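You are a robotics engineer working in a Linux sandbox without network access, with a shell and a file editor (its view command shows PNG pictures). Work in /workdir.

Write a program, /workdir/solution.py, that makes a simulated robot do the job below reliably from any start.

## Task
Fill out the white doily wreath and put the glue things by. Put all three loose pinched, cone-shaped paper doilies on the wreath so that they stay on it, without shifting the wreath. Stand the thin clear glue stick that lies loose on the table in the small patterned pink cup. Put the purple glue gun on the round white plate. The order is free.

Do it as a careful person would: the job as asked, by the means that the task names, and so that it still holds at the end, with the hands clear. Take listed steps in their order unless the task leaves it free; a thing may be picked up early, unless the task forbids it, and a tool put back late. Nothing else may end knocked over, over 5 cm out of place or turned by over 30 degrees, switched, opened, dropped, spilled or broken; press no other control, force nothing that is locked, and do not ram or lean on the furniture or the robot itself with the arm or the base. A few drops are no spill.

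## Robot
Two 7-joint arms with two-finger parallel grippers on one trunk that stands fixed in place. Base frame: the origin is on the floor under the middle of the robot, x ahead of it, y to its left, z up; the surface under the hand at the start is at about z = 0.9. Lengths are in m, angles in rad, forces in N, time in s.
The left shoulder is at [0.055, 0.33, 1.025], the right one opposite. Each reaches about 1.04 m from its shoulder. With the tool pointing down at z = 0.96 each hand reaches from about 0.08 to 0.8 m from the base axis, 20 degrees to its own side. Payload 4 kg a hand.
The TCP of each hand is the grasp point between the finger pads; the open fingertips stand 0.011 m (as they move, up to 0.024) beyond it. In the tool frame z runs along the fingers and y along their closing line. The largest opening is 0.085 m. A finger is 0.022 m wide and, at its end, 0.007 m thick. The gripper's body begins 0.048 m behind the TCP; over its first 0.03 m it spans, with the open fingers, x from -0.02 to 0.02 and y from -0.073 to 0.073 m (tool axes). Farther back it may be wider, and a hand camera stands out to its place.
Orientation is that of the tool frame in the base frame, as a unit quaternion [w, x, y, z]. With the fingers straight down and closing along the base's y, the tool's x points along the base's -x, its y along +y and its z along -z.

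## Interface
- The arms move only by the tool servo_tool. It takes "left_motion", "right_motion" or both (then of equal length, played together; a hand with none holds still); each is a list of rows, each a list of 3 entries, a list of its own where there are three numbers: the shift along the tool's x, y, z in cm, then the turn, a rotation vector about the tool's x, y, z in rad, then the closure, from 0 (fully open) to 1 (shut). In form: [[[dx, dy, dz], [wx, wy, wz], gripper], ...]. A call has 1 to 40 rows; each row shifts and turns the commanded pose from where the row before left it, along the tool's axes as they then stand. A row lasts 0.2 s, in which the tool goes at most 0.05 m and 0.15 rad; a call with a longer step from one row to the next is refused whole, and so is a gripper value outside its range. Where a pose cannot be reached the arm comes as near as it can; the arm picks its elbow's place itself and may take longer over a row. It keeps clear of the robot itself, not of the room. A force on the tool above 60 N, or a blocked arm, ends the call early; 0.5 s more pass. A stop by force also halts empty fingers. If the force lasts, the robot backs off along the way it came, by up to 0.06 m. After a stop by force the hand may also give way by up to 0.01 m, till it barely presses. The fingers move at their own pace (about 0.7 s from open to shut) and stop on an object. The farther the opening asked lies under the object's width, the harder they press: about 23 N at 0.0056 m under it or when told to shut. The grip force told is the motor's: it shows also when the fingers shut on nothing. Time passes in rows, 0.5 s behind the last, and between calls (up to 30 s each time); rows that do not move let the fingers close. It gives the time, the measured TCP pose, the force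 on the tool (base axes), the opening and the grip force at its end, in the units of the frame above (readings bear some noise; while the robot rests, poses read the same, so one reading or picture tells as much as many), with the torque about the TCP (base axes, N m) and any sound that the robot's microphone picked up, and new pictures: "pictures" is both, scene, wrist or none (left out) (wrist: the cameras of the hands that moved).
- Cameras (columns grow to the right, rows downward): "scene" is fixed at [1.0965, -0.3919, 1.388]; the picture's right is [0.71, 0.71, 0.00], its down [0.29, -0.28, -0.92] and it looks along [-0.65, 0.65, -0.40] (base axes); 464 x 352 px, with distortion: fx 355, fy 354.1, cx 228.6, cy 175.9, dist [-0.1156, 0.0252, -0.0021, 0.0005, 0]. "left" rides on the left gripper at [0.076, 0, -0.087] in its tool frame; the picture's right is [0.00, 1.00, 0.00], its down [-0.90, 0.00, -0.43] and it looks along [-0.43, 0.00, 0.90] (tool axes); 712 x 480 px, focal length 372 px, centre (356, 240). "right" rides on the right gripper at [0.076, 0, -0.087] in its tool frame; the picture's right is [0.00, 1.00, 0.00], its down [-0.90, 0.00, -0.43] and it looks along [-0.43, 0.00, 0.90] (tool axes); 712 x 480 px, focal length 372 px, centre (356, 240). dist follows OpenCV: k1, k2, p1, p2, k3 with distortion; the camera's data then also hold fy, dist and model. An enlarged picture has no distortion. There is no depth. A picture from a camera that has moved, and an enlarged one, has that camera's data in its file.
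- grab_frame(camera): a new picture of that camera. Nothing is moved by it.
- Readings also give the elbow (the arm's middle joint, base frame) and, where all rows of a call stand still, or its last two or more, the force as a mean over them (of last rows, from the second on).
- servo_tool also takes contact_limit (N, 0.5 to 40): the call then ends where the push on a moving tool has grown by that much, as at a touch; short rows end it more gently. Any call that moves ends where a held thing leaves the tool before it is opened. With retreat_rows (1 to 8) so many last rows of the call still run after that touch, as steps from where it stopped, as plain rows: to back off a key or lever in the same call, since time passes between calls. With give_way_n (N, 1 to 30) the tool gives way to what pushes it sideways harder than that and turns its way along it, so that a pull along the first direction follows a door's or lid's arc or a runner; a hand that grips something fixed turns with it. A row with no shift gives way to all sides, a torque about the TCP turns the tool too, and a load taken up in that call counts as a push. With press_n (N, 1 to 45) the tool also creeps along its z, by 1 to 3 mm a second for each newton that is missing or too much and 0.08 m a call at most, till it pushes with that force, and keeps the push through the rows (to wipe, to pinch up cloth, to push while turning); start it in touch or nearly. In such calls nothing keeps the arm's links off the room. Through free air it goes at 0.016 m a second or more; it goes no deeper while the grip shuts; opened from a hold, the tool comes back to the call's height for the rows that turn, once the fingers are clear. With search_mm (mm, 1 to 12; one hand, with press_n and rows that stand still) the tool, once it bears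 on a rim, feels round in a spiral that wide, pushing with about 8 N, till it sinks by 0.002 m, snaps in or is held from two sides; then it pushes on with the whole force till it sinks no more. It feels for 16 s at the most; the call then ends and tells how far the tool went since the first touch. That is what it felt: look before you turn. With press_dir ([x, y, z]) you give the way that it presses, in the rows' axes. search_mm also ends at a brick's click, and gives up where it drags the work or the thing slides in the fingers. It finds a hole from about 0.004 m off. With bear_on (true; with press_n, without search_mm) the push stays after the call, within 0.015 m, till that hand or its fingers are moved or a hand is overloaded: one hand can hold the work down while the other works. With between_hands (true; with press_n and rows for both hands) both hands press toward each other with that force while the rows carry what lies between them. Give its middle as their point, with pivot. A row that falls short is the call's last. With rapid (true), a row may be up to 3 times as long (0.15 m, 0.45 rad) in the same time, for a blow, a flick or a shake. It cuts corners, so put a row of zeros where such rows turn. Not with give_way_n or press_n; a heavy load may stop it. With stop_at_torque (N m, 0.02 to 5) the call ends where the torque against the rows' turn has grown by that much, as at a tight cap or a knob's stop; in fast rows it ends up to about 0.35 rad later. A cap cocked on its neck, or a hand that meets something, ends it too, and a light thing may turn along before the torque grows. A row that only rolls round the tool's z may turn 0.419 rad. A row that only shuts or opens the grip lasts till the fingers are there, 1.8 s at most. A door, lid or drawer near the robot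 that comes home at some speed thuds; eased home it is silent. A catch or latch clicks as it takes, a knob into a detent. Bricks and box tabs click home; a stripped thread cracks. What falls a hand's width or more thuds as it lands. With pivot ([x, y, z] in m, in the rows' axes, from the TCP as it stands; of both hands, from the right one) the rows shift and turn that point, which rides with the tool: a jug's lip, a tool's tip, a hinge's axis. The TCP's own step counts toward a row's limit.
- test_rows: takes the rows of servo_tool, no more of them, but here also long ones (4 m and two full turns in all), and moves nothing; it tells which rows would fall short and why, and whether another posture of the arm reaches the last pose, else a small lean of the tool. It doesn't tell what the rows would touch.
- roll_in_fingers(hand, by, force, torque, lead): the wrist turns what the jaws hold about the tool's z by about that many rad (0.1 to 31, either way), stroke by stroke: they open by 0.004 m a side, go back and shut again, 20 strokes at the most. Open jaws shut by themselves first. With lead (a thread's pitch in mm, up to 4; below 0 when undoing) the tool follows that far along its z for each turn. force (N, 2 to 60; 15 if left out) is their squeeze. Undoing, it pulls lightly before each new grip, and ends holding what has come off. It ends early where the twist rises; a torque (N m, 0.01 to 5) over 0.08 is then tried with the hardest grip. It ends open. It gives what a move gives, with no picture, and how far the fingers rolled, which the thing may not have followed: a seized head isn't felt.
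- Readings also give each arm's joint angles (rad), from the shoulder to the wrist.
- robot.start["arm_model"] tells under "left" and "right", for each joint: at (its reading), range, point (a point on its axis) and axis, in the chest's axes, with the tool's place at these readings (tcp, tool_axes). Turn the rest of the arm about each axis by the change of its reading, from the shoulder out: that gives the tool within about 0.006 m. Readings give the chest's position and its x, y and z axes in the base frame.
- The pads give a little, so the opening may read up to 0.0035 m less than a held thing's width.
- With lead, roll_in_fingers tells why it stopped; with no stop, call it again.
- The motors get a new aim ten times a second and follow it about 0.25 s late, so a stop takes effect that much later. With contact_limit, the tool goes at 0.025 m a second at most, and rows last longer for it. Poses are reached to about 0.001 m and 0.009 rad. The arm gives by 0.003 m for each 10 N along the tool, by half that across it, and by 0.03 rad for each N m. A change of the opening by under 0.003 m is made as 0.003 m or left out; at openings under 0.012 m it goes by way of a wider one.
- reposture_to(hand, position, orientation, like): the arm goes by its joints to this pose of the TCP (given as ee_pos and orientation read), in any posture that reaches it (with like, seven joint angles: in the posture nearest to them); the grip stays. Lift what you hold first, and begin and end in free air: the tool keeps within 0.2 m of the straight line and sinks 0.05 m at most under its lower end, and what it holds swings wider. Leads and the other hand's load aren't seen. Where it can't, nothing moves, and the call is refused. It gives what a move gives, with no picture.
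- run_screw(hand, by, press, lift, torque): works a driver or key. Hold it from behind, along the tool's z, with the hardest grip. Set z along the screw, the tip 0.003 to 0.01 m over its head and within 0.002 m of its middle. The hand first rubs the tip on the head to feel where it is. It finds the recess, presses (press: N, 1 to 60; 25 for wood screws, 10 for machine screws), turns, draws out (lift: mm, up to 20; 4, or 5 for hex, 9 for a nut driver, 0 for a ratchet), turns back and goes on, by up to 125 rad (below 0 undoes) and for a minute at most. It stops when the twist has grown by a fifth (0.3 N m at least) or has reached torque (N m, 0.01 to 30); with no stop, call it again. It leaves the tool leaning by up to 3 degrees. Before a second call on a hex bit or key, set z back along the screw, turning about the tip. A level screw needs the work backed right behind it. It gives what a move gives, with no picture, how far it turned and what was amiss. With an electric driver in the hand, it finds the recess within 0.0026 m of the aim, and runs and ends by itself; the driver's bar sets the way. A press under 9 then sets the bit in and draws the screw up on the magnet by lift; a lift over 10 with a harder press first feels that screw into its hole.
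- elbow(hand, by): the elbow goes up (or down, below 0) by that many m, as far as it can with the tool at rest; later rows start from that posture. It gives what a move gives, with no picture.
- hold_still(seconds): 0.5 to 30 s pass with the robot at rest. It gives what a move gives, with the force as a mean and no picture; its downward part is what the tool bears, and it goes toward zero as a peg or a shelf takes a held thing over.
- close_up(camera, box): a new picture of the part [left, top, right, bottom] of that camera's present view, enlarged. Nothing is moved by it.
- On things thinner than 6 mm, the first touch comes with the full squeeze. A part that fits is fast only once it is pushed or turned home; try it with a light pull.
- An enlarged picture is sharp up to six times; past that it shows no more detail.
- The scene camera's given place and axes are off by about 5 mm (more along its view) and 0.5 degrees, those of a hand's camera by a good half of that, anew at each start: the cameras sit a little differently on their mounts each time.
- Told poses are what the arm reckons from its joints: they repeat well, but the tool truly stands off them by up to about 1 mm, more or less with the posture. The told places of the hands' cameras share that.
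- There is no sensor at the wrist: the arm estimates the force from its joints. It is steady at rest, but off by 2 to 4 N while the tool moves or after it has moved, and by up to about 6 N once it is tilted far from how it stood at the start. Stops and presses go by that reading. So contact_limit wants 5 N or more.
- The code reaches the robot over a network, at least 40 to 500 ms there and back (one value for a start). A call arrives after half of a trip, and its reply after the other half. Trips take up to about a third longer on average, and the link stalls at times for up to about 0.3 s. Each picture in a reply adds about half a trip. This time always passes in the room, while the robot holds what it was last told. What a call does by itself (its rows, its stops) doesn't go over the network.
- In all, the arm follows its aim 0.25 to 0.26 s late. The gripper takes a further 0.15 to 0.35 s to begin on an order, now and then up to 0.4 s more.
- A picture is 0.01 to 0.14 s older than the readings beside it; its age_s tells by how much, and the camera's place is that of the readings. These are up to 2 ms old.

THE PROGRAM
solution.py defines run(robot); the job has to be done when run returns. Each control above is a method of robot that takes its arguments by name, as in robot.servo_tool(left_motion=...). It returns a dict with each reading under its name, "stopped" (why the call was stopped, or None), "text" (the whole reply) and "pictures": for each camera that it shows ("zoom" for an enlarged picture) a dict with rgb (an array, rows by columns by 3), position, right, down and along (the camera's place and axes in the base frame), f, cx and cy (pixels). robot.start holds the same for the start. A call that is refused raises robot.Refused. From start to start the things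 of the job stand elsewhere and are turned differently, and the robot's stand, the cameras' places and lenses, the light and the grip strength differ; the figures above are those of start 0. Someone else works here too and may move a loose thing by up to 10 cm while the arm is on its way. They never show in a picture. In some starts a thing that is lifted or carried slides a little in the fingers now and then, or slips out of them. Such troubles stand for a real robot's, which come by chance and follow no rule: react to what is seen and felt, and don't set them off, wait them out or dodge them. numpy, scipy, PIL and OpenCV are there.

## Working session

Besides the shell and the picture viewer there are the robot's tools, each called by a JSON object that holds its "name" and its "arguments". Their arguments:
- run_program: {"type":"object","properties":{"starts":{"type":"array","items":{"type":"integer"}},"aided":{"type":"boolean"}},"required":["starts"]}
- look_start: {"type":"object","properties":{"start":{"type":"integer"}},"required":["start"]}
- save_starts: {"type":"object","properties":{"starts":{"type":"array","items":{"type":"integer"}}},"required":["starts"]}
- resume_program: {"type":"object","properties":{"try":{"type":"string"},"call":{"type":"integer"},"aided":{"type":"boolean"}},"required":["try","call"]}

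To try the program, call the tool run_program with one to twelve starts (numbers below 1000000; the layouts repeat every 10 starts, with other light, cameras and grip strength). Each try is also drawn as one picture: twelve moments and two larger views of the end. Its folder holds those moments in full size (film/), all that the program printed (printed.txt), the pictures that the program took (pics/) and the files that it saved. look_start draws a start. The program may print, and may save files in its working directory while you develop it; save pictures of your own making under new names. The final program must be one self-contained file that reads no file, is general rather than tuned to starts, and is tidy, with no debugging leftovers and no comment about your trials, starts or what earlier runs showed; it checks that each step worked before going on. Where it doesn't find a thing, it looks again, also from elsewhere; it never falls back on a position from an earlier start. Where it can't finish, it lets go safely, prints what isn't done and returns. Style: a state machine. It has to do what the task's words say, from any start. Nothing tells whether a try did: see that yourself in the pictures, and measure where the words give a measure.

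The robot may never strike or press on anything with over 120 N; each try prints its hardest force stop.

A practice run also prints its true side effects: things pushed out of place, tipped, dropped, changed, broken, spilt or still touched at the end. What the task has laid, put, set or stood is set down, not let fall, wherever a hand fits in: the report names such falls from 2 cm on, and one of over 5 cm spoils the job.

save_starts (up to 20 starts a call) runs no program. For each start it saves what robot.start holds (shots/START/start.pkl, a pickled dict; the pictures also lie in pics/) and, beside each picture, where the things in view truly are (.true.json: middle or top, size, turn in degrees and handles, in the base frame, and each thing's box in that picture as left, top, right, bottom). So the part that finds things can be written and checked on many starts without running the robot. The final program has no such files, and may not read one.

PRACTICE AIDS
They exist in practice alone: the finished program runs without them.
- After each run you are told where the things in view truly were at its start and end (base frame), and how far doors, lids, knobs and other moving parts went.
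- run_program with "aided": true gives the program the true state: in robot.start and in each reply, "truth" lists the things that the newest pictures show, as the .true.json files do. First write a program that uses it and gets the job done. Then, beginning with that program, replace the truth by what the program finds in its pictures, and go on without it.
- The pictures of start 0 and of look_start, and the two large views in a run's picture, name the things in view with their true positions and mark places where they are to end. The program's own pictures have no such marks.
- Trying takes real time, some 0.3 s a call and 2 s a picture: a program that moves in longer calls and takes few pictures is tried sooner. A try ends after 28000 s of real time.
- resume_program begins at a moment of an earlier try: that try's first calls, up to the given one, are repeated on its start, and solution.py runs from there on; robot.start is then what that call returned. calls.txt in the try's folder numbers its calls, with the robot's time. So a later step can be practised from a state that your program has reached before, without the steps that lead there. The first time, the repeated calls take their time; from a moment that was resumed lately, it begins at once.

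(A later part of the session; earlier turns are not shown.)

View /workdir/tmp/m.png

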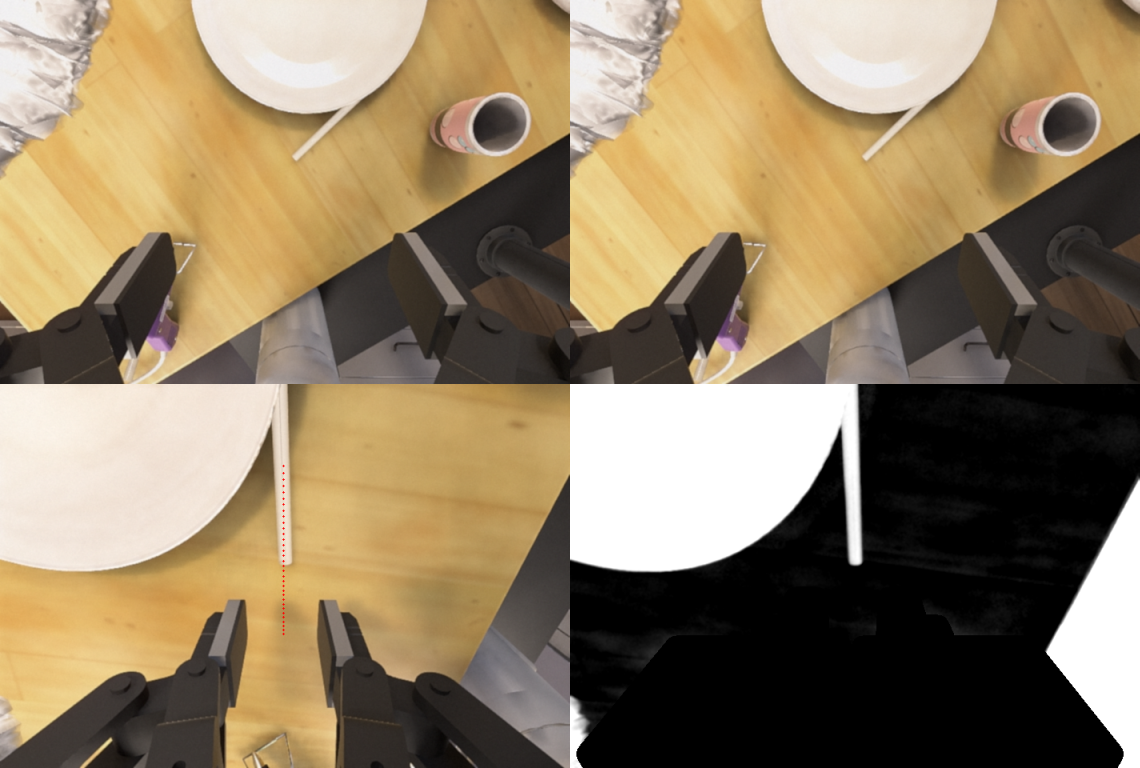

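```bash
cd /workdir && wc -l src/*.py && cat src/a_core.py src/b_vision.py
```

```text
  352 src/a_core.py
  238 src/b_vision.py
  187 src/c_find.py
  338 src/d_plan.py
  370 src/e_job.py
 1485 total
"""Doilies onto the wreath, the loose glue stick into the cup, the glue gun onto the plate.

The left hand does the work and scans the table by stereo with its own camera; the right hand
stands aside and lends its camera when the stick goes into the cup.  Metres, radians, base frame.
"""
from collections import Counter
from functools import lru_cache
from itertools import combinations, product
from types import SimpleNamespace

import cv2
import numpy as np
from scipy import ndimage
from scipy.spatial import cKDTree

UP = np.array([0.0, 0.0, 1.0])

# The hand, in its tool frame.
MAX_OPENING = 0.085
FINGERTIP = 0.024
HALF_PAD = 0.011
PAD_OUTLINE = np.array([[-0.007, 0.0, 0.0], [0.011, 0.0, 0.0]])  # from the fingertip: innermost and topmost in view
WRIST = 0.31
CAMERA = np.array([0.076, 0.0, -0.087])
CAMERA_AXIS = np.array([-0.43, 0.0, 0.903])
SIGHT = np.array([-0.27, 0.0, 0.963])  # through the middle of what the fingers leave in view

# The things of the job; heights count from the table.
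TABLE = 0.9
RING_RADIUS, RING_HEIGHT, WREATH_RADIUS = 0.117, 0.09, 0.215
RING_SHAPE = RING_RADIUS - 0.012, RING_RADIUS + 0.012, RING_HEIGHT
PLATE_RADIUS, PLATE_HEIGHT, PLATE_FLOOR = 0.099, 0.02, 0.006
CUP_RADIUS, CUP_HEIGHT, CUP_FLOOR = 0.023, 0.07, 0.004
STICK_LENGTH, STICK_RADIUS = 0.102, 0.0035
DOILIES = 3

# How they are handled.
SLANT = np.radians(45)  # lean of the fingers against the stick
PAD_CORNER = np.array([-HALF_PAD, 0.0, FINGERTIP])
STICK_BUTT = 0.015  # length of stick behind the pad's corner
STICK_OPENING = 0.03
OVER_CUP = (CUP_HEIGHT + 0.024) * UP
WELL_OVER_CUP = OVER_CUP + 0.065 * UP
BITE = 0.033  # depth of paper between the pads
STANDOFF = 0.055
HOLE_RADIUS, LAYING_RADIUS, SPACING = 0.09, 0.152, 0.115
WORK_AREA = np.array([[0.125, -0.22], [0.95, 0.65]])  # clear of the robot's stand and of the parked hand
DEBUG = False


class Setback(Exception):
    """A step did not work out; the state machine looks again and retries."""


class Missing(Setback):
    """A search of the whole table did not turn a thing up."""


# ---------------------------------------------------------------- geometry

def unit(v):
    return np.asarray(v, float) / np.linalg.norm(v)


def heading(angle):
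    return np.array([np.cos(angle), np.sin(angle), 0.0])


def bearing(v):
    return float(np.arctan2(v[1], v[0]))


def at_height(p, z):
    return np.array([p[0], p[1], z])


def apart(a, b):
    """Horizontal distance."""
    return np.linalg.norm(np.asarray(a)[..., :2] - np.asarray(b)[..., :2], axis=-1)


def in_work_area(points):
    return ((points[..., :2] > WORK_AREA[0]) & (points[..., :2] < WORK_AREA[1])).all(-1)


def circle(radius, count=36):
    return radius * np.array([heading(2 * np.pi * k / count) for k in range(count)])


def rotation(vector):
    return cv2.Rodrigues(np.asarray(vector, float))[0]


def rotation_vector(R):
    return cv2.Rodrigues(R)[0].ravel()


def from_quaternion(q):
    w, x, y, z = unit(q)
    return np.array([[1 - 2 * (y * y + z * z), 2 * (x * y - z * w), 2 * (x * z + y * w)],
                     [2 * (x * y + z * w), 1 - 2 * (x * x + z * z), 2 * (y * z - x * w)],
                     [2 * (x * z - y * w), 2 * (y * z + x * w), 1 - 2 * (x * x + y * y)]])


def to_quaternion(R):
    v = rotation_vector(R)
    angle = np.linalg.norm(v)
    return [float(np.cos(angle / 2))] + (v * np.sinc(angle / (2 * np.pi)) / 2).tolist()


def tool_frame(closing, fingers):
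    z = unit(fingers)
    y = unit(closing - z * (closing @ z))
    return np.column_stack([np.cross(y, z), y, z])


def leaning_frame(camera_side, lean):
    """Fingers down, camera toward the bearing camera_side, fingers leant that way by lean."""
    h = heading(camera_side)
    return tool_frame(np.cross(-UP, h), np.sin(lean) * h - np.cos(lean) * UP)


def between(poses, step, turn):
    """The poses, with more put in so that no step is longer or turns farther than that."""
    way = [poses[0]]
    for (p0, R0), (p1, R1) in zip(poses, poses[1:]):
        spin = rotation_vector(R0.T @ R1)
        n = max(1, int(np.ceil(max(np.linalg.norm(p1 - p0) / step, np.linalg.norm(spin) / turn) - 0.01)))
        way += [(p0 + (p1 - p0) * k / n, R0 @ rotation(spin * k / n)) for k in range(1, n + 1)]
    return way


def upper_hull(values):
    hull = np.array(values)
    for a, b in combinations(range(len(hull)), 2):
        hull[a:b + 1] = np.maximum(hull[a:b + 1], np.linspace(values[a], values[b], b - a + 1))
    return hull


def thin_out(points, cell, least=1):
    """The mean point of each cubic cell that holds at least so many points."""
    if len(points) == 0:
        return points
    keys = np.floor(points / cell).astype(np.int64) @ [1 << 40, 1 << 20, 1]
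    _, index, count = np.unique(keys, return_inverse=True, return_counts=True)
    sums = np.column_stack([np.bincount(index, points[:, k]) for k in range(3)])
    return (sums / count[:, None])[count >= least]


def crowded(points, radius, least):
    """The points that have at least so many within the radius."""
    return points[cKDTree(points).query_ball_point(points, radius, return_length=True) >= least]


def away_from(others, points, distance):
    """The points that, seen from above, lie farther than that from all the others."""
    return points[cKDTree(others[:, :2]).query(points[:, :2])[0] > distance]


def fingertip_reach(opening):
    """How far the fingertips stand beyond the TCP; they swing forward as they shut."""
    return FINGERTIP - 0.0571 + np.sqrt(0.0571 ** 2 - (opening / 2 - 0.005) ** 2)


def hand_boxes(opening):
    """Boxes (low corner, high corner) that enclose the hand: fingers first, then the rest."""
    half, tip = opening / 2, fingertip_reach(opening)
    span = 0.058 + 0.18 * opening
    side = [([-HALF_PAD, half, tip - 0.02], [HALF_PAD, half + 0.008, tip]),
            ([-HALF_PAD, half, tip - 0.04], [HALF_PAD, half + 0.015, tip - 0.02]),
            ([-0.018, max(half - 0.012, 0.0), -0.048], [0.018, half + 0.034, tip - 0.04])]
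    mirror = [([lo[0], -hi[1], lo[2]], [hi[0], -lo[1], hi[2]]) for lo, hi in side]
    rest = [([-0.02, -span, -0.08], [0.02, span, -0.048]),
            ([-0.04, -span, -0.12], [0.04, span, -0.08]),
            ([-0.046, -0.046, -WRIST], [0.046, 0.046, -0.12]),
            ([0.04, -0.03, -0.125], [0.098, 0.03, -0.075])]
    return np.array(side + mirror + rest)


@lru_cache
def hand_points(opening):
    """Points that fill the hand, about 12 mm apart."""
    grids = []
    for lo, hi in hand_boxes(opening):
        axes = [np.linspace(a, b, int(np.ceil((b - a) / 0.012)) + 1) for a, b in zip(lo, hi)]
        grids.append(np.stack(np.meshgrid(*axes), -1).reshape(-1, 3))
    return np.vstack(grids)


# ---------------------------------------------------------------- arms

class Kinematics:
    """Joint model of one arm, solved for its elbow-up posture."""

    def __init__(self, start, hand):
        model = start["arm_model"][hand]
        origin, axes = np.array(start["chest position"]), np.array(start["chest axes"])
        self.zero, self.range = np.array(model["at"]), np.array(model["range"])
        self.points = np.array(model["point"]) @ axes + origin
        self.axes = np.array([unit(a) for a in model["axis"]]) @ axes
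        self.tcp = np.array(model["tcp"]) @ axes + origin
        self.frame = (np.array(model["tool_axes"]) @ axes).T
        self.shoulder = self.points[1]

    def forward(self, q):
        R, t, axes, points = np.eye(3), np.zeros(3), [], []
        for axis, point, angle in zip(self.axes, self.points, q - self.zero):
            axes.append(R @ axis)
            points.append(R @ point + t)
            R = R @ rotation(axis * angle)
            t = points[-1] - R @ point
        return R @ self.tcp + t, R @ self.frame, np.array(axes), np.array(points)

    def solve(self, p, R):
        """Joint angles for a pose, and their least distance from a joint's end (<0: no reach)."""
        wrist = p - WRIST * R[:, 2] - self.shoulder
        q = np.array([bearing(wrist) * self.axes[0, 2], 0.3, 0, 1.3, 0, 1.5, 0])
        _, R0, axes, _ = self.forward(q)
        roll = R0.T @ R[:, 0]
        q[6] = bearing(roll) * np.sign(axes[6] @ R0[:, 2])
        if not 0.235 < np.linalg.norm(wrist) < 0.725:
            return q, -1.0
        for _ in range(30):
            p1, R1, axes, points = self.forward(q)
            error = np.r_[p - p1, rotation_vector(R @ R1.T)]
            if np.abs(error).max() < 5e-4:
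                return q, float(min((q - self.range[:, 0]).min(), (self.range[:, 1] - q).min()))
            J = np.vstack([np.cross(axes, p1 - points).T, axes.T])
            J[:, 2] = 0
            step = J.T @ np.linalg.solve(J @ J.T + 3e-4 * np.eye(6), error)
            q = np.clip(q + step * min(1, 0.5 / np.abs(step).max()), *self.range.T)
        return q, -1.0

    def ease(self, *poses):
        """How far all these poses stay from the joints' ends and the trunk, as an angle."""
        least = 0.5
        for p, R in poses:
            for point in (p - WRIST * R[:, 2], p + R @ CAMERA):
                if apart(point, [-0.05, 0.0]) < 0.16:
                    return -1.0
            q, margin = self.solve(p, R)
            least = min(least, margin, abs(q[5]) - 0.15)
            if least < 0:
                break
        return least


class Arm:
    """One arm, moved by poses of its TCP.  Both arms share the newest reply in `link`."""

    def __init__(self, link, hand):
        self.link, self.hand = link, hand
        self.model = Kinematics(link.robot.start, hand)
        self.closure, self.mount = 0.0, np.zeros(3)

    def read(self, name):
        return self.link.reply[f"{self.hand}_{name}"]

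    @property
    def position(self):
        return np.array(self.read("ee_pos"))

    @property
    def frame(self):
        return from_quaternion(self.read("orientation"))

    @property
    def pose(self):
        return self.position, self.frame

    @property
    def width(self):
        return self.read("grip_width")

    @property
    def stopped(self):
        return self.link.reply.get("stopped")

    def play(self, rows, picture=False, **options):
        for first in range(0, len(rows), 40):
            if picture and first + 40 >= len(rows):
                options["pictures"] = "wrist"
            self.link.reply = self.link.robot.servo_tool(
                **{f"{self.hand}_motion": rows[first:first + 40]}, **options)
            if self.stopped:
                break

    def move(self, *poses, step=0.04, turn=0.13, picture=False, **options):
        """Go through the poses along straight lines; tell whether the last one was reached."""
        way = between([self.pose, *poses], step, turn)
        rows = [[(100 * R0.T @ (p1 - p0)).tolist(), rotation_vector(R0.T @ R1).tolist(), self.closure]
                for (p0, R0), (p1, R1) in zip(way, way[1:])]
        if picture:
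            rows.append([[0, 0, 0], [0, 0, 0], self.closure])
        self.play(rows, picture, **options)
        return self.is_at(*poses[-1])

    def is_at(self, p, R):
        return (np.linalg.norm(self.position - p) < 0.006
                and np.linalg.norm(rotation_vector(self.frame.T @ R)) < 0.04)

    def swing(self, end):
        """Poses on the straight line to end, turned the way round that the joints allow."""
        start = self.pose
        (qa, ok_a), (qb, ok_b) = self.model.solve(*start), self.model.solve(*end)
        if min(ok_a, ok_b) < 0:
            return [end]
        n = int(np.abs(qb - qa).max() / 0.5) + 1
        return [(start[0] + (end[0] - start[0]) * k / n, self.model.forward(qa + (qb - qa) * k / n)[1])
                for k in range(1, n)] + [end]

    def reposture(self, p, R):
        """Go to a pose in free air by the joints, into the elbow-up posture."""
        try:
            self.link.reply = self.link.robot.reposture_to(
                hand=self.hand, position=p.tolist(), orientation=to_quaternion(R),
                like=self.model.solve(p, R)[0].tolist())
        except self.link.robot.Refused:
            return False
        return self.is_at(p, R)

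    def set_opening(self, opening):
        """The opening that the fingers take during the next move."""
        self.closure = float(np.clip(1 - opening / MAX_OPENING, 0, 1))

    def grip(self, opening, picture=False):
        self.set_opening(opening)
        self.play([[[0, 0, 0], [0, 0, 0], self.closure]], picture)

    def picture(self):
        """What the hand's camera sees now."""
        pictures = self.link.reply.get("pictures") or {}
        if self.hand not in pictures:
            pictures = self.link.robot.grab_frame(camera=self.hand)["pictures"]
        return Picture(pictures[self.hand], self.position, self.frame, self.width, self.mount)

    def viewpoint(self, target, distance):
        """The easiest pose from which the camera looks down on target."""
        best = None
        for shorter in (0.0, 0.04, 0.08, 0.12):
            for lean in np.radians([15, 25, 5, 35, 45, -5, 55]):
                for veer in (0.0, 0.6, -0.6):
                    R = leaning_frame(bearing(target - self.model.shoulder) + veer, lean)
                    p = target - R @ (SIGHT * max(distance - shorter, 0.28) + CAMERA)
                    ease = self.model.ease(*[(p + aside, R) for aside in circle(0.04, 4)])
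                    if ease > 0.22:
                        return p, R
                    if best is None or ease > best[0]:
                        best = ease, p, R
        if best[0] < 0:
            raise Setback("no view of that place is in reach")
        return best[1:]


# ---------------------------------------------------------------- pictures

def disc(radius):
    return cv2.getStructuringElement(cv2.MORPH_ELLIPSE, (2 * int(radius) + 1,) * 2)


def grown(mask, radius):
    return cv2.dilate(mask.astype(np.uint8), disc(radius)) > 0


def shrunk(mask, radius):
    return ~grown(~mask, radius)


def detail(grey, fine=0.8, coarse=3.0):
    return cv2.GaussianBlur(grey, (0, 0), fine) - cv2.GaussianBlur(grey, (0, 0), coarse)


class Picture:
    """A hand camera's picture with its geometry and its pixels sorted by colour."""

    def __init__(self, data, tcp, frame, opening, mount=(0, 0, 0)):
        self.rgb = np.ascontiguousarray(data["rgb"][..., :3])
        self.position = data["position"] + frame @ mount
        u, _, v = np.linalg.svd(np.array([data["right"], data["down"], data["along"]], float))
        self.R = u @ v
        self.K = np.array([[data["f"], 0, data["cx"] - 0.5], [0, data["f"], data["cy"] - 0.5], [0, 0, 1]])
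        self.size = self.rgb.shape[1::-1]
        self.valid = ~self.own_fingers(tcp, frame, opening)
        self.grey = cv2.cvtColor(self.rgb, cv2.COLOR_RGB2GRAY).astype(np.float32)
        self.sort_colours()

    def own_fingers(self, tcp, frame, opening):
        mask = np.zeros(self.rgb.shape[:2], np.uint8)
        for lo, hi in hand_boxes(opening)[:6]:
            corners = np.stack(np.meshgrid(*zip(lo, hi)), -1).reshape(-1, 3)
            outline = self.project(corners @ frame.T + tcp).astype(np.int32)
            cv2.fillConvexPoly(mask, cv2.convexHull(outline), 1)
        return grown(mask, 14)

    def sort_colours(self):
        """paleness runs from 0 on the wood to 1 on white; the wood nearby sets its scale."""
        r, g, b = cv2.split(cv2.GaussianBlur(self.rgb.astype(np.float32), (0, 0), 0.9))
        yellow = (g - b) / (g + 8)
        red = (r - g) / (r + 8)
        seen = self.valid & (g > 70)
        high = np.percentile(yellow[seen], 90) if seen.any() else 0.4
        wood = (seen & (yellow > max(0.5 * high, 0.17))).astype(np.float32)
        smooth = lambda a: cv2.blur(cv2.blur(a, (61, 61)), (61, 61))
        level = (smooth(yellow * wood) + 0.01 * max(high, 0.3)) / (smooth(wood) + 0.01)
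        self.paleness = np.clip((level - yellow) / (0.8 * level), 0, 1)
        self.purple = self.valid & (b - g > 0.16 * b + 6) & (r - g > 0.1 * r + 4)
        self.pink = self.valid & ~self.purple & (red > 0.17) & (red > 1.2 * yellow) & (r > 90)
        self.wood = self.valid & (self.paleness < 0.5)
        self.thing = self.valid & ~self.wood
        self.pale = self.thing & ~self.purple & ~self.pink
        self.top = self.wood & (g > 0.55 * np.percentile(g[self.wood], 80)) if self.wood.any() else self.wood
        self.lit = self.purple | self.thing & (g > 0.36 * np.median(g[self.top] if self.top.any() else g))
        self.blue = b

    def project(self, points):
        q = (np.asarray(points) - self.position) @ self.R.T @ self.K.T
        return q[..., :2] / np.maximum(q[..., 2:], 1e-3)

    def lift(self, u, v, z):
        """The points at height z that the pixels (u, v) show."""
        rays = np.stack([u, v, np.ones_like(u)], -1) @ np.linalg.inv(self.K).T @ self.R
        return self.position + rays * ((z - self.position[2]) / np.minimum(rays[..., 2], -1e-3))[..., None]

    def sample(self, layer, points):
        """The values of a layer where the points show; 0 outside the picture."""
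        u, v = np.moveaxis(np.round(self.project(points)).astype(int), -1, 0)
        inside = (u >= 0) & (u < self.size[0]) & (v >= 0) & (v < self.size[1])
        return layer[v * inside, u * inside] * inside

    def share(self, mask, points):
        """Which part of the points in view shows on the mask; None if hardly any are in view."""
        seen = self.sample(self.valid, points).sum()
        return self.sample(mask, points).sum() / seen if seen > 0.1 * len(points) else None

    def still_shows(self, mask, points, tolerance):
        """Whether nearly all of the points that are in view lie on the mask or close by it."""
        reach = tolerance * self.K[0, 0] / np.linalg.norm(points.mean(0) - self.position)
        gap = cv2.distanceTransform((~mask).astype(np.uint8), cv2.DIST_L2, 3)
        share = self.share(self.valid & (gap < reach), points)
        if DEBUG: print('   still', share)
        return share is None or share > 0.82

    def homography(self, origin, across, down):
        """From the coordinates of a plane to pixels."""
        return self.K @ self.R @ np.column_stack([across, down, origin - self.position])

    def grey_as_seen_by(self, other, z):
        """This picture as it would look from the other's place, were all things at height z."""
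        level = lambda p: p.homography(z * UP, [1, 0, 0], [0, 1, 0])
        return cv2.warpPerspective(self.grey, level(self) @ np.linalg.inv(level(other)), other.size,
                                   flags=cv2.INTER_LINEAR | cv2.WARP_INVERSE_MAP)

    def align_with(self, other):
        """Take out small errors of the camera's pose, so that the wood's grain matches in both."""
        a, b = (np.clip(128 + 8 * detail(grey), 0, 255).astype(np.uint8)
                for grey in (other.grey, self.grey_as_seen_by(other, TABLE)))
        marks = cv2.goodFeaturesToTrack(a, 150, 0.02, 12, mask=shrunk(other.top, 12).astype(np.uint8), blockSize=9)
        if marks is not None:
            found, ok, _ = cv2.calcOpticalFlowPyrLK(a, b, marks, None, winSize=(21, 21), maxLevel=1)
            drift = (found - marks)[ok.ravel() > 0, 0]
            drift = drift[np.abs(drift).max(1) < 3]
            if len(drift) > 15:
                self.K[:2, 2] += np.median(drift, 0)


class Chart:
    """A square patch of a plane on which pictures are laid out to scale."""

    def __init__(self, centre, half, cell, across=(1, 0, 0), down=(0, 1, 0)):
        self.n, self.cell = 2 * int(half / cell) + 1, cell
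        self.across, self.down = np.multiply(across, cell), np.multiply(down, cell)
        self.origin = centre - (self.n // 2) * (self.across + self.down)

    @classmethod
    def level(cls, picture, height, cell, near=None, half=0.14):
        """A level chart round a place, or else over all that the picture shows."""
        if near is None:
            near = picture.lift(picture.K[0, 2], picture.K[1, 2], np.float64(height))
            half = min(np.linalg.norm(near - picture.position), 0.5)
        return cls(at_height(near, height), half, cell)

    def turned(self, angle):
        """The same level patch with its rows running along the bearing angle."""
        middle = self.n // 2
        return Chart(self.points(middle, middle), (middle + 0.5) * self.cell, self.cell,
                     heading(angle), heading(angle + np.pi / 2))

    def lay(self, picture, layer):
        H = picture.homography(self.origin, self.across, self.down)
        return cv2.warpPerspective(layer.astype(np.float32), H, (self.n, self.n),
                                   flags=cv2.INTER_LINEAR | cv2.WARP_INVERSE_MAP)

    def points(self, rows, columns):
        return self.origin + np.multiply.outer(columns, self.across) + np.multiply.outer(rows, self.down)

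    def rings(self, picture, layer, *radii, in_view=0.4):
        """Round each cell, the means of a layer between pairs of radii; NaN where too little is seen."""
        seen = self.lay(picture, picture.valid)
        values = self.lay(picture, layer * picture.valid)
        for inner, outer in radii:
            k = int(outer / self.cell) + 1
            r = np.hypot(*np.mgrid[-k:k + 1, -k:k + 1]) * self.cell
            kernel = ((r >= inner) & (r <= outer)).astype(np.float32)
            share, total = (cv2.filter2D(a, -1, kernel / kernel.sum(), borderType=cv2.BORDER_CONSTANT)
                            for a in (seen, values))
            yield total / np.where(share > in_view, share, np.nan)

    def peak(self, score):
        score = np.nan_to_num(score, nan=-1.0)
        row, column = np.unravel_index(np.argmax(score), score.shape)
        return self.points(row, column), float(score[row, column])


def mount_error(pictures, tcp, frame, opening):
    """How far the camera sits off its told place, in the tool frame, by where the open fingers' dark pads show."""
    picture, brightest = pictures[-1], np.max([picture.grey for picture in pictures], 0)
    equations, misses = [], []
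    for side in (-1, 1):
        marks = tcp + (PAD_OUTLINE + [0, side * opening / 2, fingertip_reach(opening)]) @ frame.T
        pixels, depths = picture.project(marks), (marks - picture.position) @ picture.R[2]
        left, top = int(pixels[0, 0]) - 50, int(pixels[1, 1]) - 30
        window = brightest[top:top + 100, left:left + 100]
        labels, _ = ndimage.label(window < np.percentile(window, [10, 70]) @ [0.62, 0.38])
        v, u = np.nonzero(labels == 1 + np.argmax(np.bincount(labels.ravel(), minlength=2)[1:]))
        if not 1000 < len(u) < 6000:
            return np.zeros(3)
        for k, seen in enumerate((left + (u.max() if side < 0 else u.min()), top + v.min())):
            equations.append(((pixels[k, k] - picture.K[k, 2]) * picture.R[2] - picture.K[k, k] * picture.R[k]) / depths[k])
            misses.append(seen - pixels[k, k])
    error = np.linalg.lstsq(equations, misses, rcond=None)[0] @ frame
    if DEBUG: print('mount', error, np.round(misses, 1))
    return error if np.linalg.norm(error) < 0.011 else np.zeros(3)


def heights_by_stereo(reference, others):
    """The height of what each pixel shows, by a sweep of level planes, and where that is surely a thing's."""
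    above = reference.position[2] - TABLE
    baseline = max(np.linalg.norm(o.position - reference.position) for o in others)
    step = 0.7 / (reference.K[0, 0] * baseline)
    nearness = np.arange(1 / (above + 0.08), 1 / max(above - 0.2, 0.6 * above - 0.02, 0.1), step)
    box = lambda a: cv2.blur(a, (7, 7))
    a = reference.grey - 128
    mean_a = box(a)
    spread_a = box(a * a) - mean_a ** 2 + 3
    best, before, top, after, last = np.zeros((5,) + a.shape, np.float32)
    for k, z in enumerate(reference.position[2] - 1 / nearness):
        total = 0
        for other in others:
            b = other.grey_as_seen_by(reference, z) - 128
            mean_b = box(b)
            match = (box(a * b) - mean_a * mean_b) / np.sqrt(spread_a * (box(b * b) - mean_b ** 2 + 3))
            total = total + np.maximum(match, 0.1)
        score = cv2.blur(total / len(others), (3, 3))
        np.copyto(after, score, where=best == k - 1)
        better = score > top
        for layer, value in ((best, k), (before, last), (top, score)):
            np.copyto(layer, value, where=better)
        last = score
    shift = np.clip(0.5 * (after - before) / np.maximum(2 * top - before - after, 1e-4), -0.5, 0.5)
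    z = reference.position[2] - 1 / (nearness[0] + step * (best + shift))
    sure = reference.valid & (best > 0) & (best < len(nearness) - 1) & (top > 0.66)
    points = reference.lift(*np.indices(z.shape)[::-1], z)
    for picture in (reference, *others):
        sure &= picture.sample(picture.lit & shrunk(picture.valid, 3), points)
    levels = np.where(sure, 2 * best, -8).astype(np.int16)
    cv2.filterSpeckles(levels, -8, 60, 3)
    return z, levels > 0


class Scan:
    """Pictures from a small circle of places, and the points of all that is not wood in them."""

    def __init__(self, pictures):
        self.pictures = pictures
        self.references = pictures[:-1:2]
        for before, picture in zip(pictures, pictures[1:]):
            picture.align_with(before)
        parts = []
        for k, picture in zip(range(0, len(pictures), 2), self.references):
            z, sure = heights_by_stereo(picture, [pictures[k - 1], pictures[k + 1]])
            v, u = np.nonzero(sure & shrunk(picture.thing, 1) & (z > TABLE - 0.006))
            inside = shrunk(picture.pale, 3).astype(np.float32)
            grain = cv2.blur(np.abs(detail(picture.grey, 0.6, 1.6)) * inside, (9, 9)) / (picture.grey + 20)
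            parts.append((picture.lift(u, v, z[v, u]), picture.pale[v, u], picture.purple[v, u], grain[v, u]))
        parts = [np.concatenate(part) for part in zip(*parts)]
        real = in_work_area(parts[0]) & self.not_seen_through(parts[0])
        self.points, self.pale, self.purple, self.grain = (part[real] for part in parts)

    def not_seen_through(self, points):
        return ~np.any([picture.sample(shrunk(picture.wood, 2), points) for picture in self.pictures], 0)
```

```bash
cd /workdir && cat src/c_find.py
```

```text
# ---------------------------------------------------------------- finding things

def find_wreath(scan):
    """A broad, high heap of paper with a foam ring on it that is brighter than the paper on either side."""
    picture = scan.references[0]
    paper = np.zeros(picture.grey.shape, bool)
    u, v = picture.project(scan.points[scan.pale & (scan.points[:, 2] > TABLE + 0.035)]).astype(int).T
    paper[v.clip(0, picture.size[1] - 1), u.clip(0, picture.size[0] - 1)] = True
    chart = Chart.level(picture, TABLE + RING_HEIGHT - 0.01, 0.003)
    heap, = chart.rings(picture, grown(paper, 4), (0.06, 0.19))
    ring, inside, outside = chart.rings(
        picture, picture.grey, (RING_RADIUS - 0.011, RING_RADIUS + 0.011),
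        (RING_RADIUS - 0.028, RING_RADIUS - 0.016), (RING_RADIUS + 0.016, RING_RADIUS + 0.028), in_view=0.55)
    centre, score = chart.peak((1 - np.maximum(inside, outside) / ring) * np.clip(heap - 0.3, 0, None))
    if DEBUG: print('ring', centre, score)
    return SimpleNamespace(centre=at_height(centre, TABLE)) if score > 0.015 else None


def find_plate(picture, near=None):
    """A disc of the plate's size with no wood in it and wood round it."""
    chart = Chart.level(picture, TABLE + PLATE_HEIGHT, 0.003, near, 0.25)
    middle, rim, around = chart.rings(
        picture, picture.thing, (0, PLATE_RADIUS - 0.01), (PLATE_RADIUS - 0.009, PLATE_RADIUS - 0.001),
        (PLATE_RADIUS + 0.001, PLATE_RADIUS + 0.009), in_view=0.3)
    centre, score = chart.peak(np.minimum(middle, rim) - around)
    if DEBUG: print('plate', centre, score)
    return SimpleNamespace(centre=at_height(centre, TABLE)) if score > 0.62 else None


def find_cup(picture, near=None):
    """A thin white rim at the cup's height with pink under it, if its wall shows."""
    chart = Chart.level(picture, TABLE + CUP_HEIGHT - 0.001, 0.0012, near, 0.16)
    rim, inside, outside = chart.rings(
        picture, picture.blue, (CUP_RADIUS - 0.003, CUP_RADIUS), (CUP_RADIUS - 0.009, CUP_RADIUS - 0.005),
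        (CUP_RADIUS + 0.0015, CUP_RADIUS + 0.005), in_view=0.7)
    centre, contrast = chart.peak((rim - np.maximum(inside, outside)) / (rim + 40))
    aside = at_height(picture.position - centre, 0)
    wall = np.array([centre - depth * UP + (CUP_RADIUS - 0.002) * heading(bearing(aside) + angle)
                     for depth in np.linspace(0.015, 0.045, 8) for angle in np.linspace(-0.8, 0.8, 9)])
    from_above = np.linalg.norm(aside) < 0.4 * (picture.position[2] - centre[2])
    if DEBUG: print('cup', centre, contrast, from_above, picture.share(picture.pink, wall))
    if contrast > 0.22 and (from_above or (picture.share(picture.pink, wall) or 0) > 0.15):
        return SimpleNamespace(centre=at_height(centre, TABLE))
    return None


def holds_stick(picture, cup):
    """Whether a bright bar crosses the cup's dark inside, seen from above."""
    chart = Chart(cup + CUP_HEIGHT * UP, 0.03, 0.0005)
    grey = cv2.GaussianBlur(chart.lay(picture, picture.grey), (0, 0), 1.5)
    radius = apart(chart.points(*np.indices(grey.shape)), cup)
    bar = cv2.morphologyEx(grey, cv2.MORPH_TOPHAT, disc(0.006 / chart.cell))
    rim = np.median(grey[np.abs(radius - CUP_RADIUS + 0.002) < 0.001])
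    if DEBUG: print('   bar in cup', np.percentile(bar[radius < 0.014], 94) / rim)
    return np.percentile(bar[radius < 0.014], 94) > 0.16 * rim


def best_bar(picture, layer, chart, angles):
    """Score, middle and bearing of what is most like a lone bright bar of the stick's size."""
    cells = lambda size: int(round(size / chart.cell))
    pair = lambda a, by, axis: (np.roll(a, cells(by), axis), np.roll(a, -cells(by), axis))
    found = []
    for angle in angles:
        turned = chart.turned(angle)
        laid = turned.lay(picture, layer)
        mean = lambda length, width: cv2.blur(laid, (cells(length) | 1, cells(width) | 1))
        halves = pair(mean(STICK_LENGTH / 2, 0.005), STICK_LENGTH / 4, 1)
        flanks = pair(mean(STICK_LENGTH, 0.003), 0.008, 0)
        caps = pair(mean(0.008, 0.009), STICK_LENGTH / 2 + 0.007, 1)
        centre, score = turned.peak(0.5 * np.minimum(*halves) + 0.25 * sum(halves) - 0.3 * np.maximum(*flanks)
                                    - 0.2 * sum(flanks) - 0.15 * sum(caps))
        found.append((score, centre, angle))
    return max(found, key=lambda bar: bar[0])


def find_stick(picture, near=None):
    """A pale bar of the stick's length and width on the wood; unlike the cord, it has a free end."""
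    layer = np.where(picture.valid, picture.paleness - 0.4, 0)
    chart = Chart.level(picture, TABLE + STICK_RADIUS, 0.002, near, 0.18)
    for _ in range(3):
        _, centre, angle = best_bar(picture, layer, chart, np.arange(0, np.pi, 0.06))
        score, centre, angle = best_bar(picture, layer, Chart(centre, 0.075, 0.0005), angle + np.linspace(-0.06, 0.06, 13))
        along, across = heading(angle), heading(angle + np.pi / 2)
        patch = lambda s, t: centre + np.multiply.outer(s, along)[:, None] + np.multiply.outer(t, across)
        profile = np.median(picture.sample(picture.paleness, patch(
            np.linspace(-0.042, 0.042, 43), np.linspace(-0.008, 0.008, 33))), 0)
        width = 0.0005 * (profile > (profile.max() + profile.min()) / 2).sum()
        free_ends = [picture.sample(picture.wood, patch(
            end * np.linspace(0.056, 0.066, 6), np.linspace(-0.012, 0.012, 13))).all() for end in (-1, 1)]
        if DEBUG: print('stick', centre, np.degrees(angle), score, width, profile.max(), free_ends)
        if score < 0.3:
            break
        if 0.0052 < width < 0.0092 and any(free_ends):
            return SimpleNamespace(centre=at_height(centre, TABLE), along=along,
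                                   points=patch(np.linspace(-0.047, 0.047, 33), np.zeros(1))[:, 0])
        outline = picture.project(patch(np.array([-0.05, 0.05]), np.array([-0.01, 0.01])).reshape(-1, 3))
        cv2.fillConvexPoly(layer, cv2.convexHull(outline.astype(np.int32)), 0)
    return None


def find_held_stick(picture, background, tcp, frame, grip):
    """A point on the held stick and its direction, in the tool frame, from side views with and without it."""
    colours = cv2.split(cv2.GaussianBlur(picture.rgb.astype(np.float32) - background.rgb, (0, 0), 1.0))
    stations = np.linspace(0.024, 0.072, 25)[:, None]
    offsets = np.arange(-17, 18)[:, None, None] * 0.001
    best = (0, None, None)
    for angle in np.radians(np.arange(-10, 101)):
        along = np.array([np.sin(angle), 0, np.cos(angle)])
        across = np.cross([0, 1, 0], along)
        points = tcp + (grip + stations * along + offsets * across) @ frame.T
        strip = ndimage.uniform_filter1d(np.dstack([picture.sample(c, points) for c in colours]), 3, 0)
        middle, left, right = strip[6:-6], strip[:-12], strip[12:]
        ridge = (np.maximum(((middle - left) * (middle - right)).sum(2), 0) ** 0.25).mean(1)
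        k = np.argmax(ridge)
        if ridge[k] > best[0]:
            best = ridge[k], grip + offsets[k + 6, 0] * across, along
    if DEBUG: print('held', best, np.degrees(np.arctan2(best[2][0], best[2][2])))
    return best[1:] if best[0] > 3.8 else None


def find_gun(scan):
    """The largest purple patch, with the height of its top."""
    picture = scan.references[0]
    labels, count = ndimage.label(grown(picture.purple, 3))
    if count == 0:
        return None
    patch = labels == 1 + np.argmax(np.bincount(labels.ravel())[1:])
    points = thin_out(scan.points[picture.sample(patch, scan.points) & scan.purple], 0.002)
    if len(points) < 20:
        return None
    top = np.percentile(points[:, 2], 90)
    v, u = np.nonzero(patch & picture.purple)
    outline = thin_out(picture.lift(u, v, np.full(len(u), (TABLE + top) / 2)), 0.003)
    if DEBUG: print('gun', outline.mean(0), top, len(outline), len(points))
    if len(outline) < 90:
        return None
    return SimpleNamespace(centre=at_height(outline.mean(0), TABLE), outline=outline, points=points, top=top,
                           pictures=scan.pictures)


def apex_of(points):
    """The point through which the tangent planes of a cone's surface pass."""
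    near = points[cKDTree(points).query(points, 25)[1]]
    near -= near.mean(1, keepdims=True)
    spread, axes = np.linalg.eigh(near.transpose(0, 2, 1) @ near / 25)
    normals, mean = axes[:, :, 0], points.mean(0)
    weights = flat = 1 / (1 + spread[:, 0] / 0.0006 ** 2)
    for _ in range(8):
        weighted = normals.T * weights
        apex = mean + np.linalg.solve(weighted @ normals + 0.002 * weights.sum() * np.eye(3),
                                      weighted @ ((points - mean) * normals).sum(1))
        weights = flat / (1 + (((points - apex) * normals).sum(1) / 0.004) ** 2)
    return apex


def find_doilies(scan, explained):
    """Lumps of lacy paper of a doily's size on the table; the weight of each lies toward its apex."""
    loose = scan.pale & ~explained & (scan.points[:, 2] > TABLE - 0.002) & (scan.points[:, 2] < TABLE + 0.12)
    points, grain = scan.points[loose], scan.grain[loose]
    if len(points) == 0:
        return []
    cells = ((points[:, :2] - points[:, :2].min(0)) / 0.003).astype(int)
    counts = np.zeros(cells.max(0) + 1, int)
    np.add.at(counts, tuple(cells.T), 1)
    labels, count = ndimage.label(grown(counts > 2, 1), np.ones((3, 3)))
    label, doilies = labels[tuple(cells.T)], []
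    for k in np.nonzero(np.bincount(label, minlength=count + 1)[1:] > 300)[0] + 1:
        lump = thin_out(points[label == k], 0.003, 2)
        if len(lump) < 80:
            continue
        outline = cv2.convexHull(lump[:, :2].astype(np.float32))
        narrow, wide = sorted(cv2.minAreaRect(outline)[1])
        foot, top = np.percentile(lump[:, 2], [3, 98]) - TABLE
        if not (narrow > 0.022 and 0.04 < wide < 0.21 and foot < 0.04 and 0.025 < top < 0.11):
            continue
        moments = cv2.moments(outline)
        centre = np.array([moments["m10"] / moments["m00"], moments["m01"] / moments["m00"], TABLE])
        picture, lace = scan.references[0], grain[label == k].mean()
        around = picture.share(picture.top, centre + circle(0.7 * wide)) or 0
        if DEBUG: print('lump', centre, len(lump), 'size %.3f %.3f top %.3f lace %.4f around %.2f' % (narrow, wide, np.percentile(lump[:, 2], 98), lace, around))
        if lace > 0.0135 and around > 0.2:
            toward = at_height(apex_of(lump) - centre, 0)
            centre += toward * min(0.42, 0.022 / np.linalg.norm(toward))
            doilies.append(SimpleNamespace(centre=centre, points=lump))
    return doilies
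```

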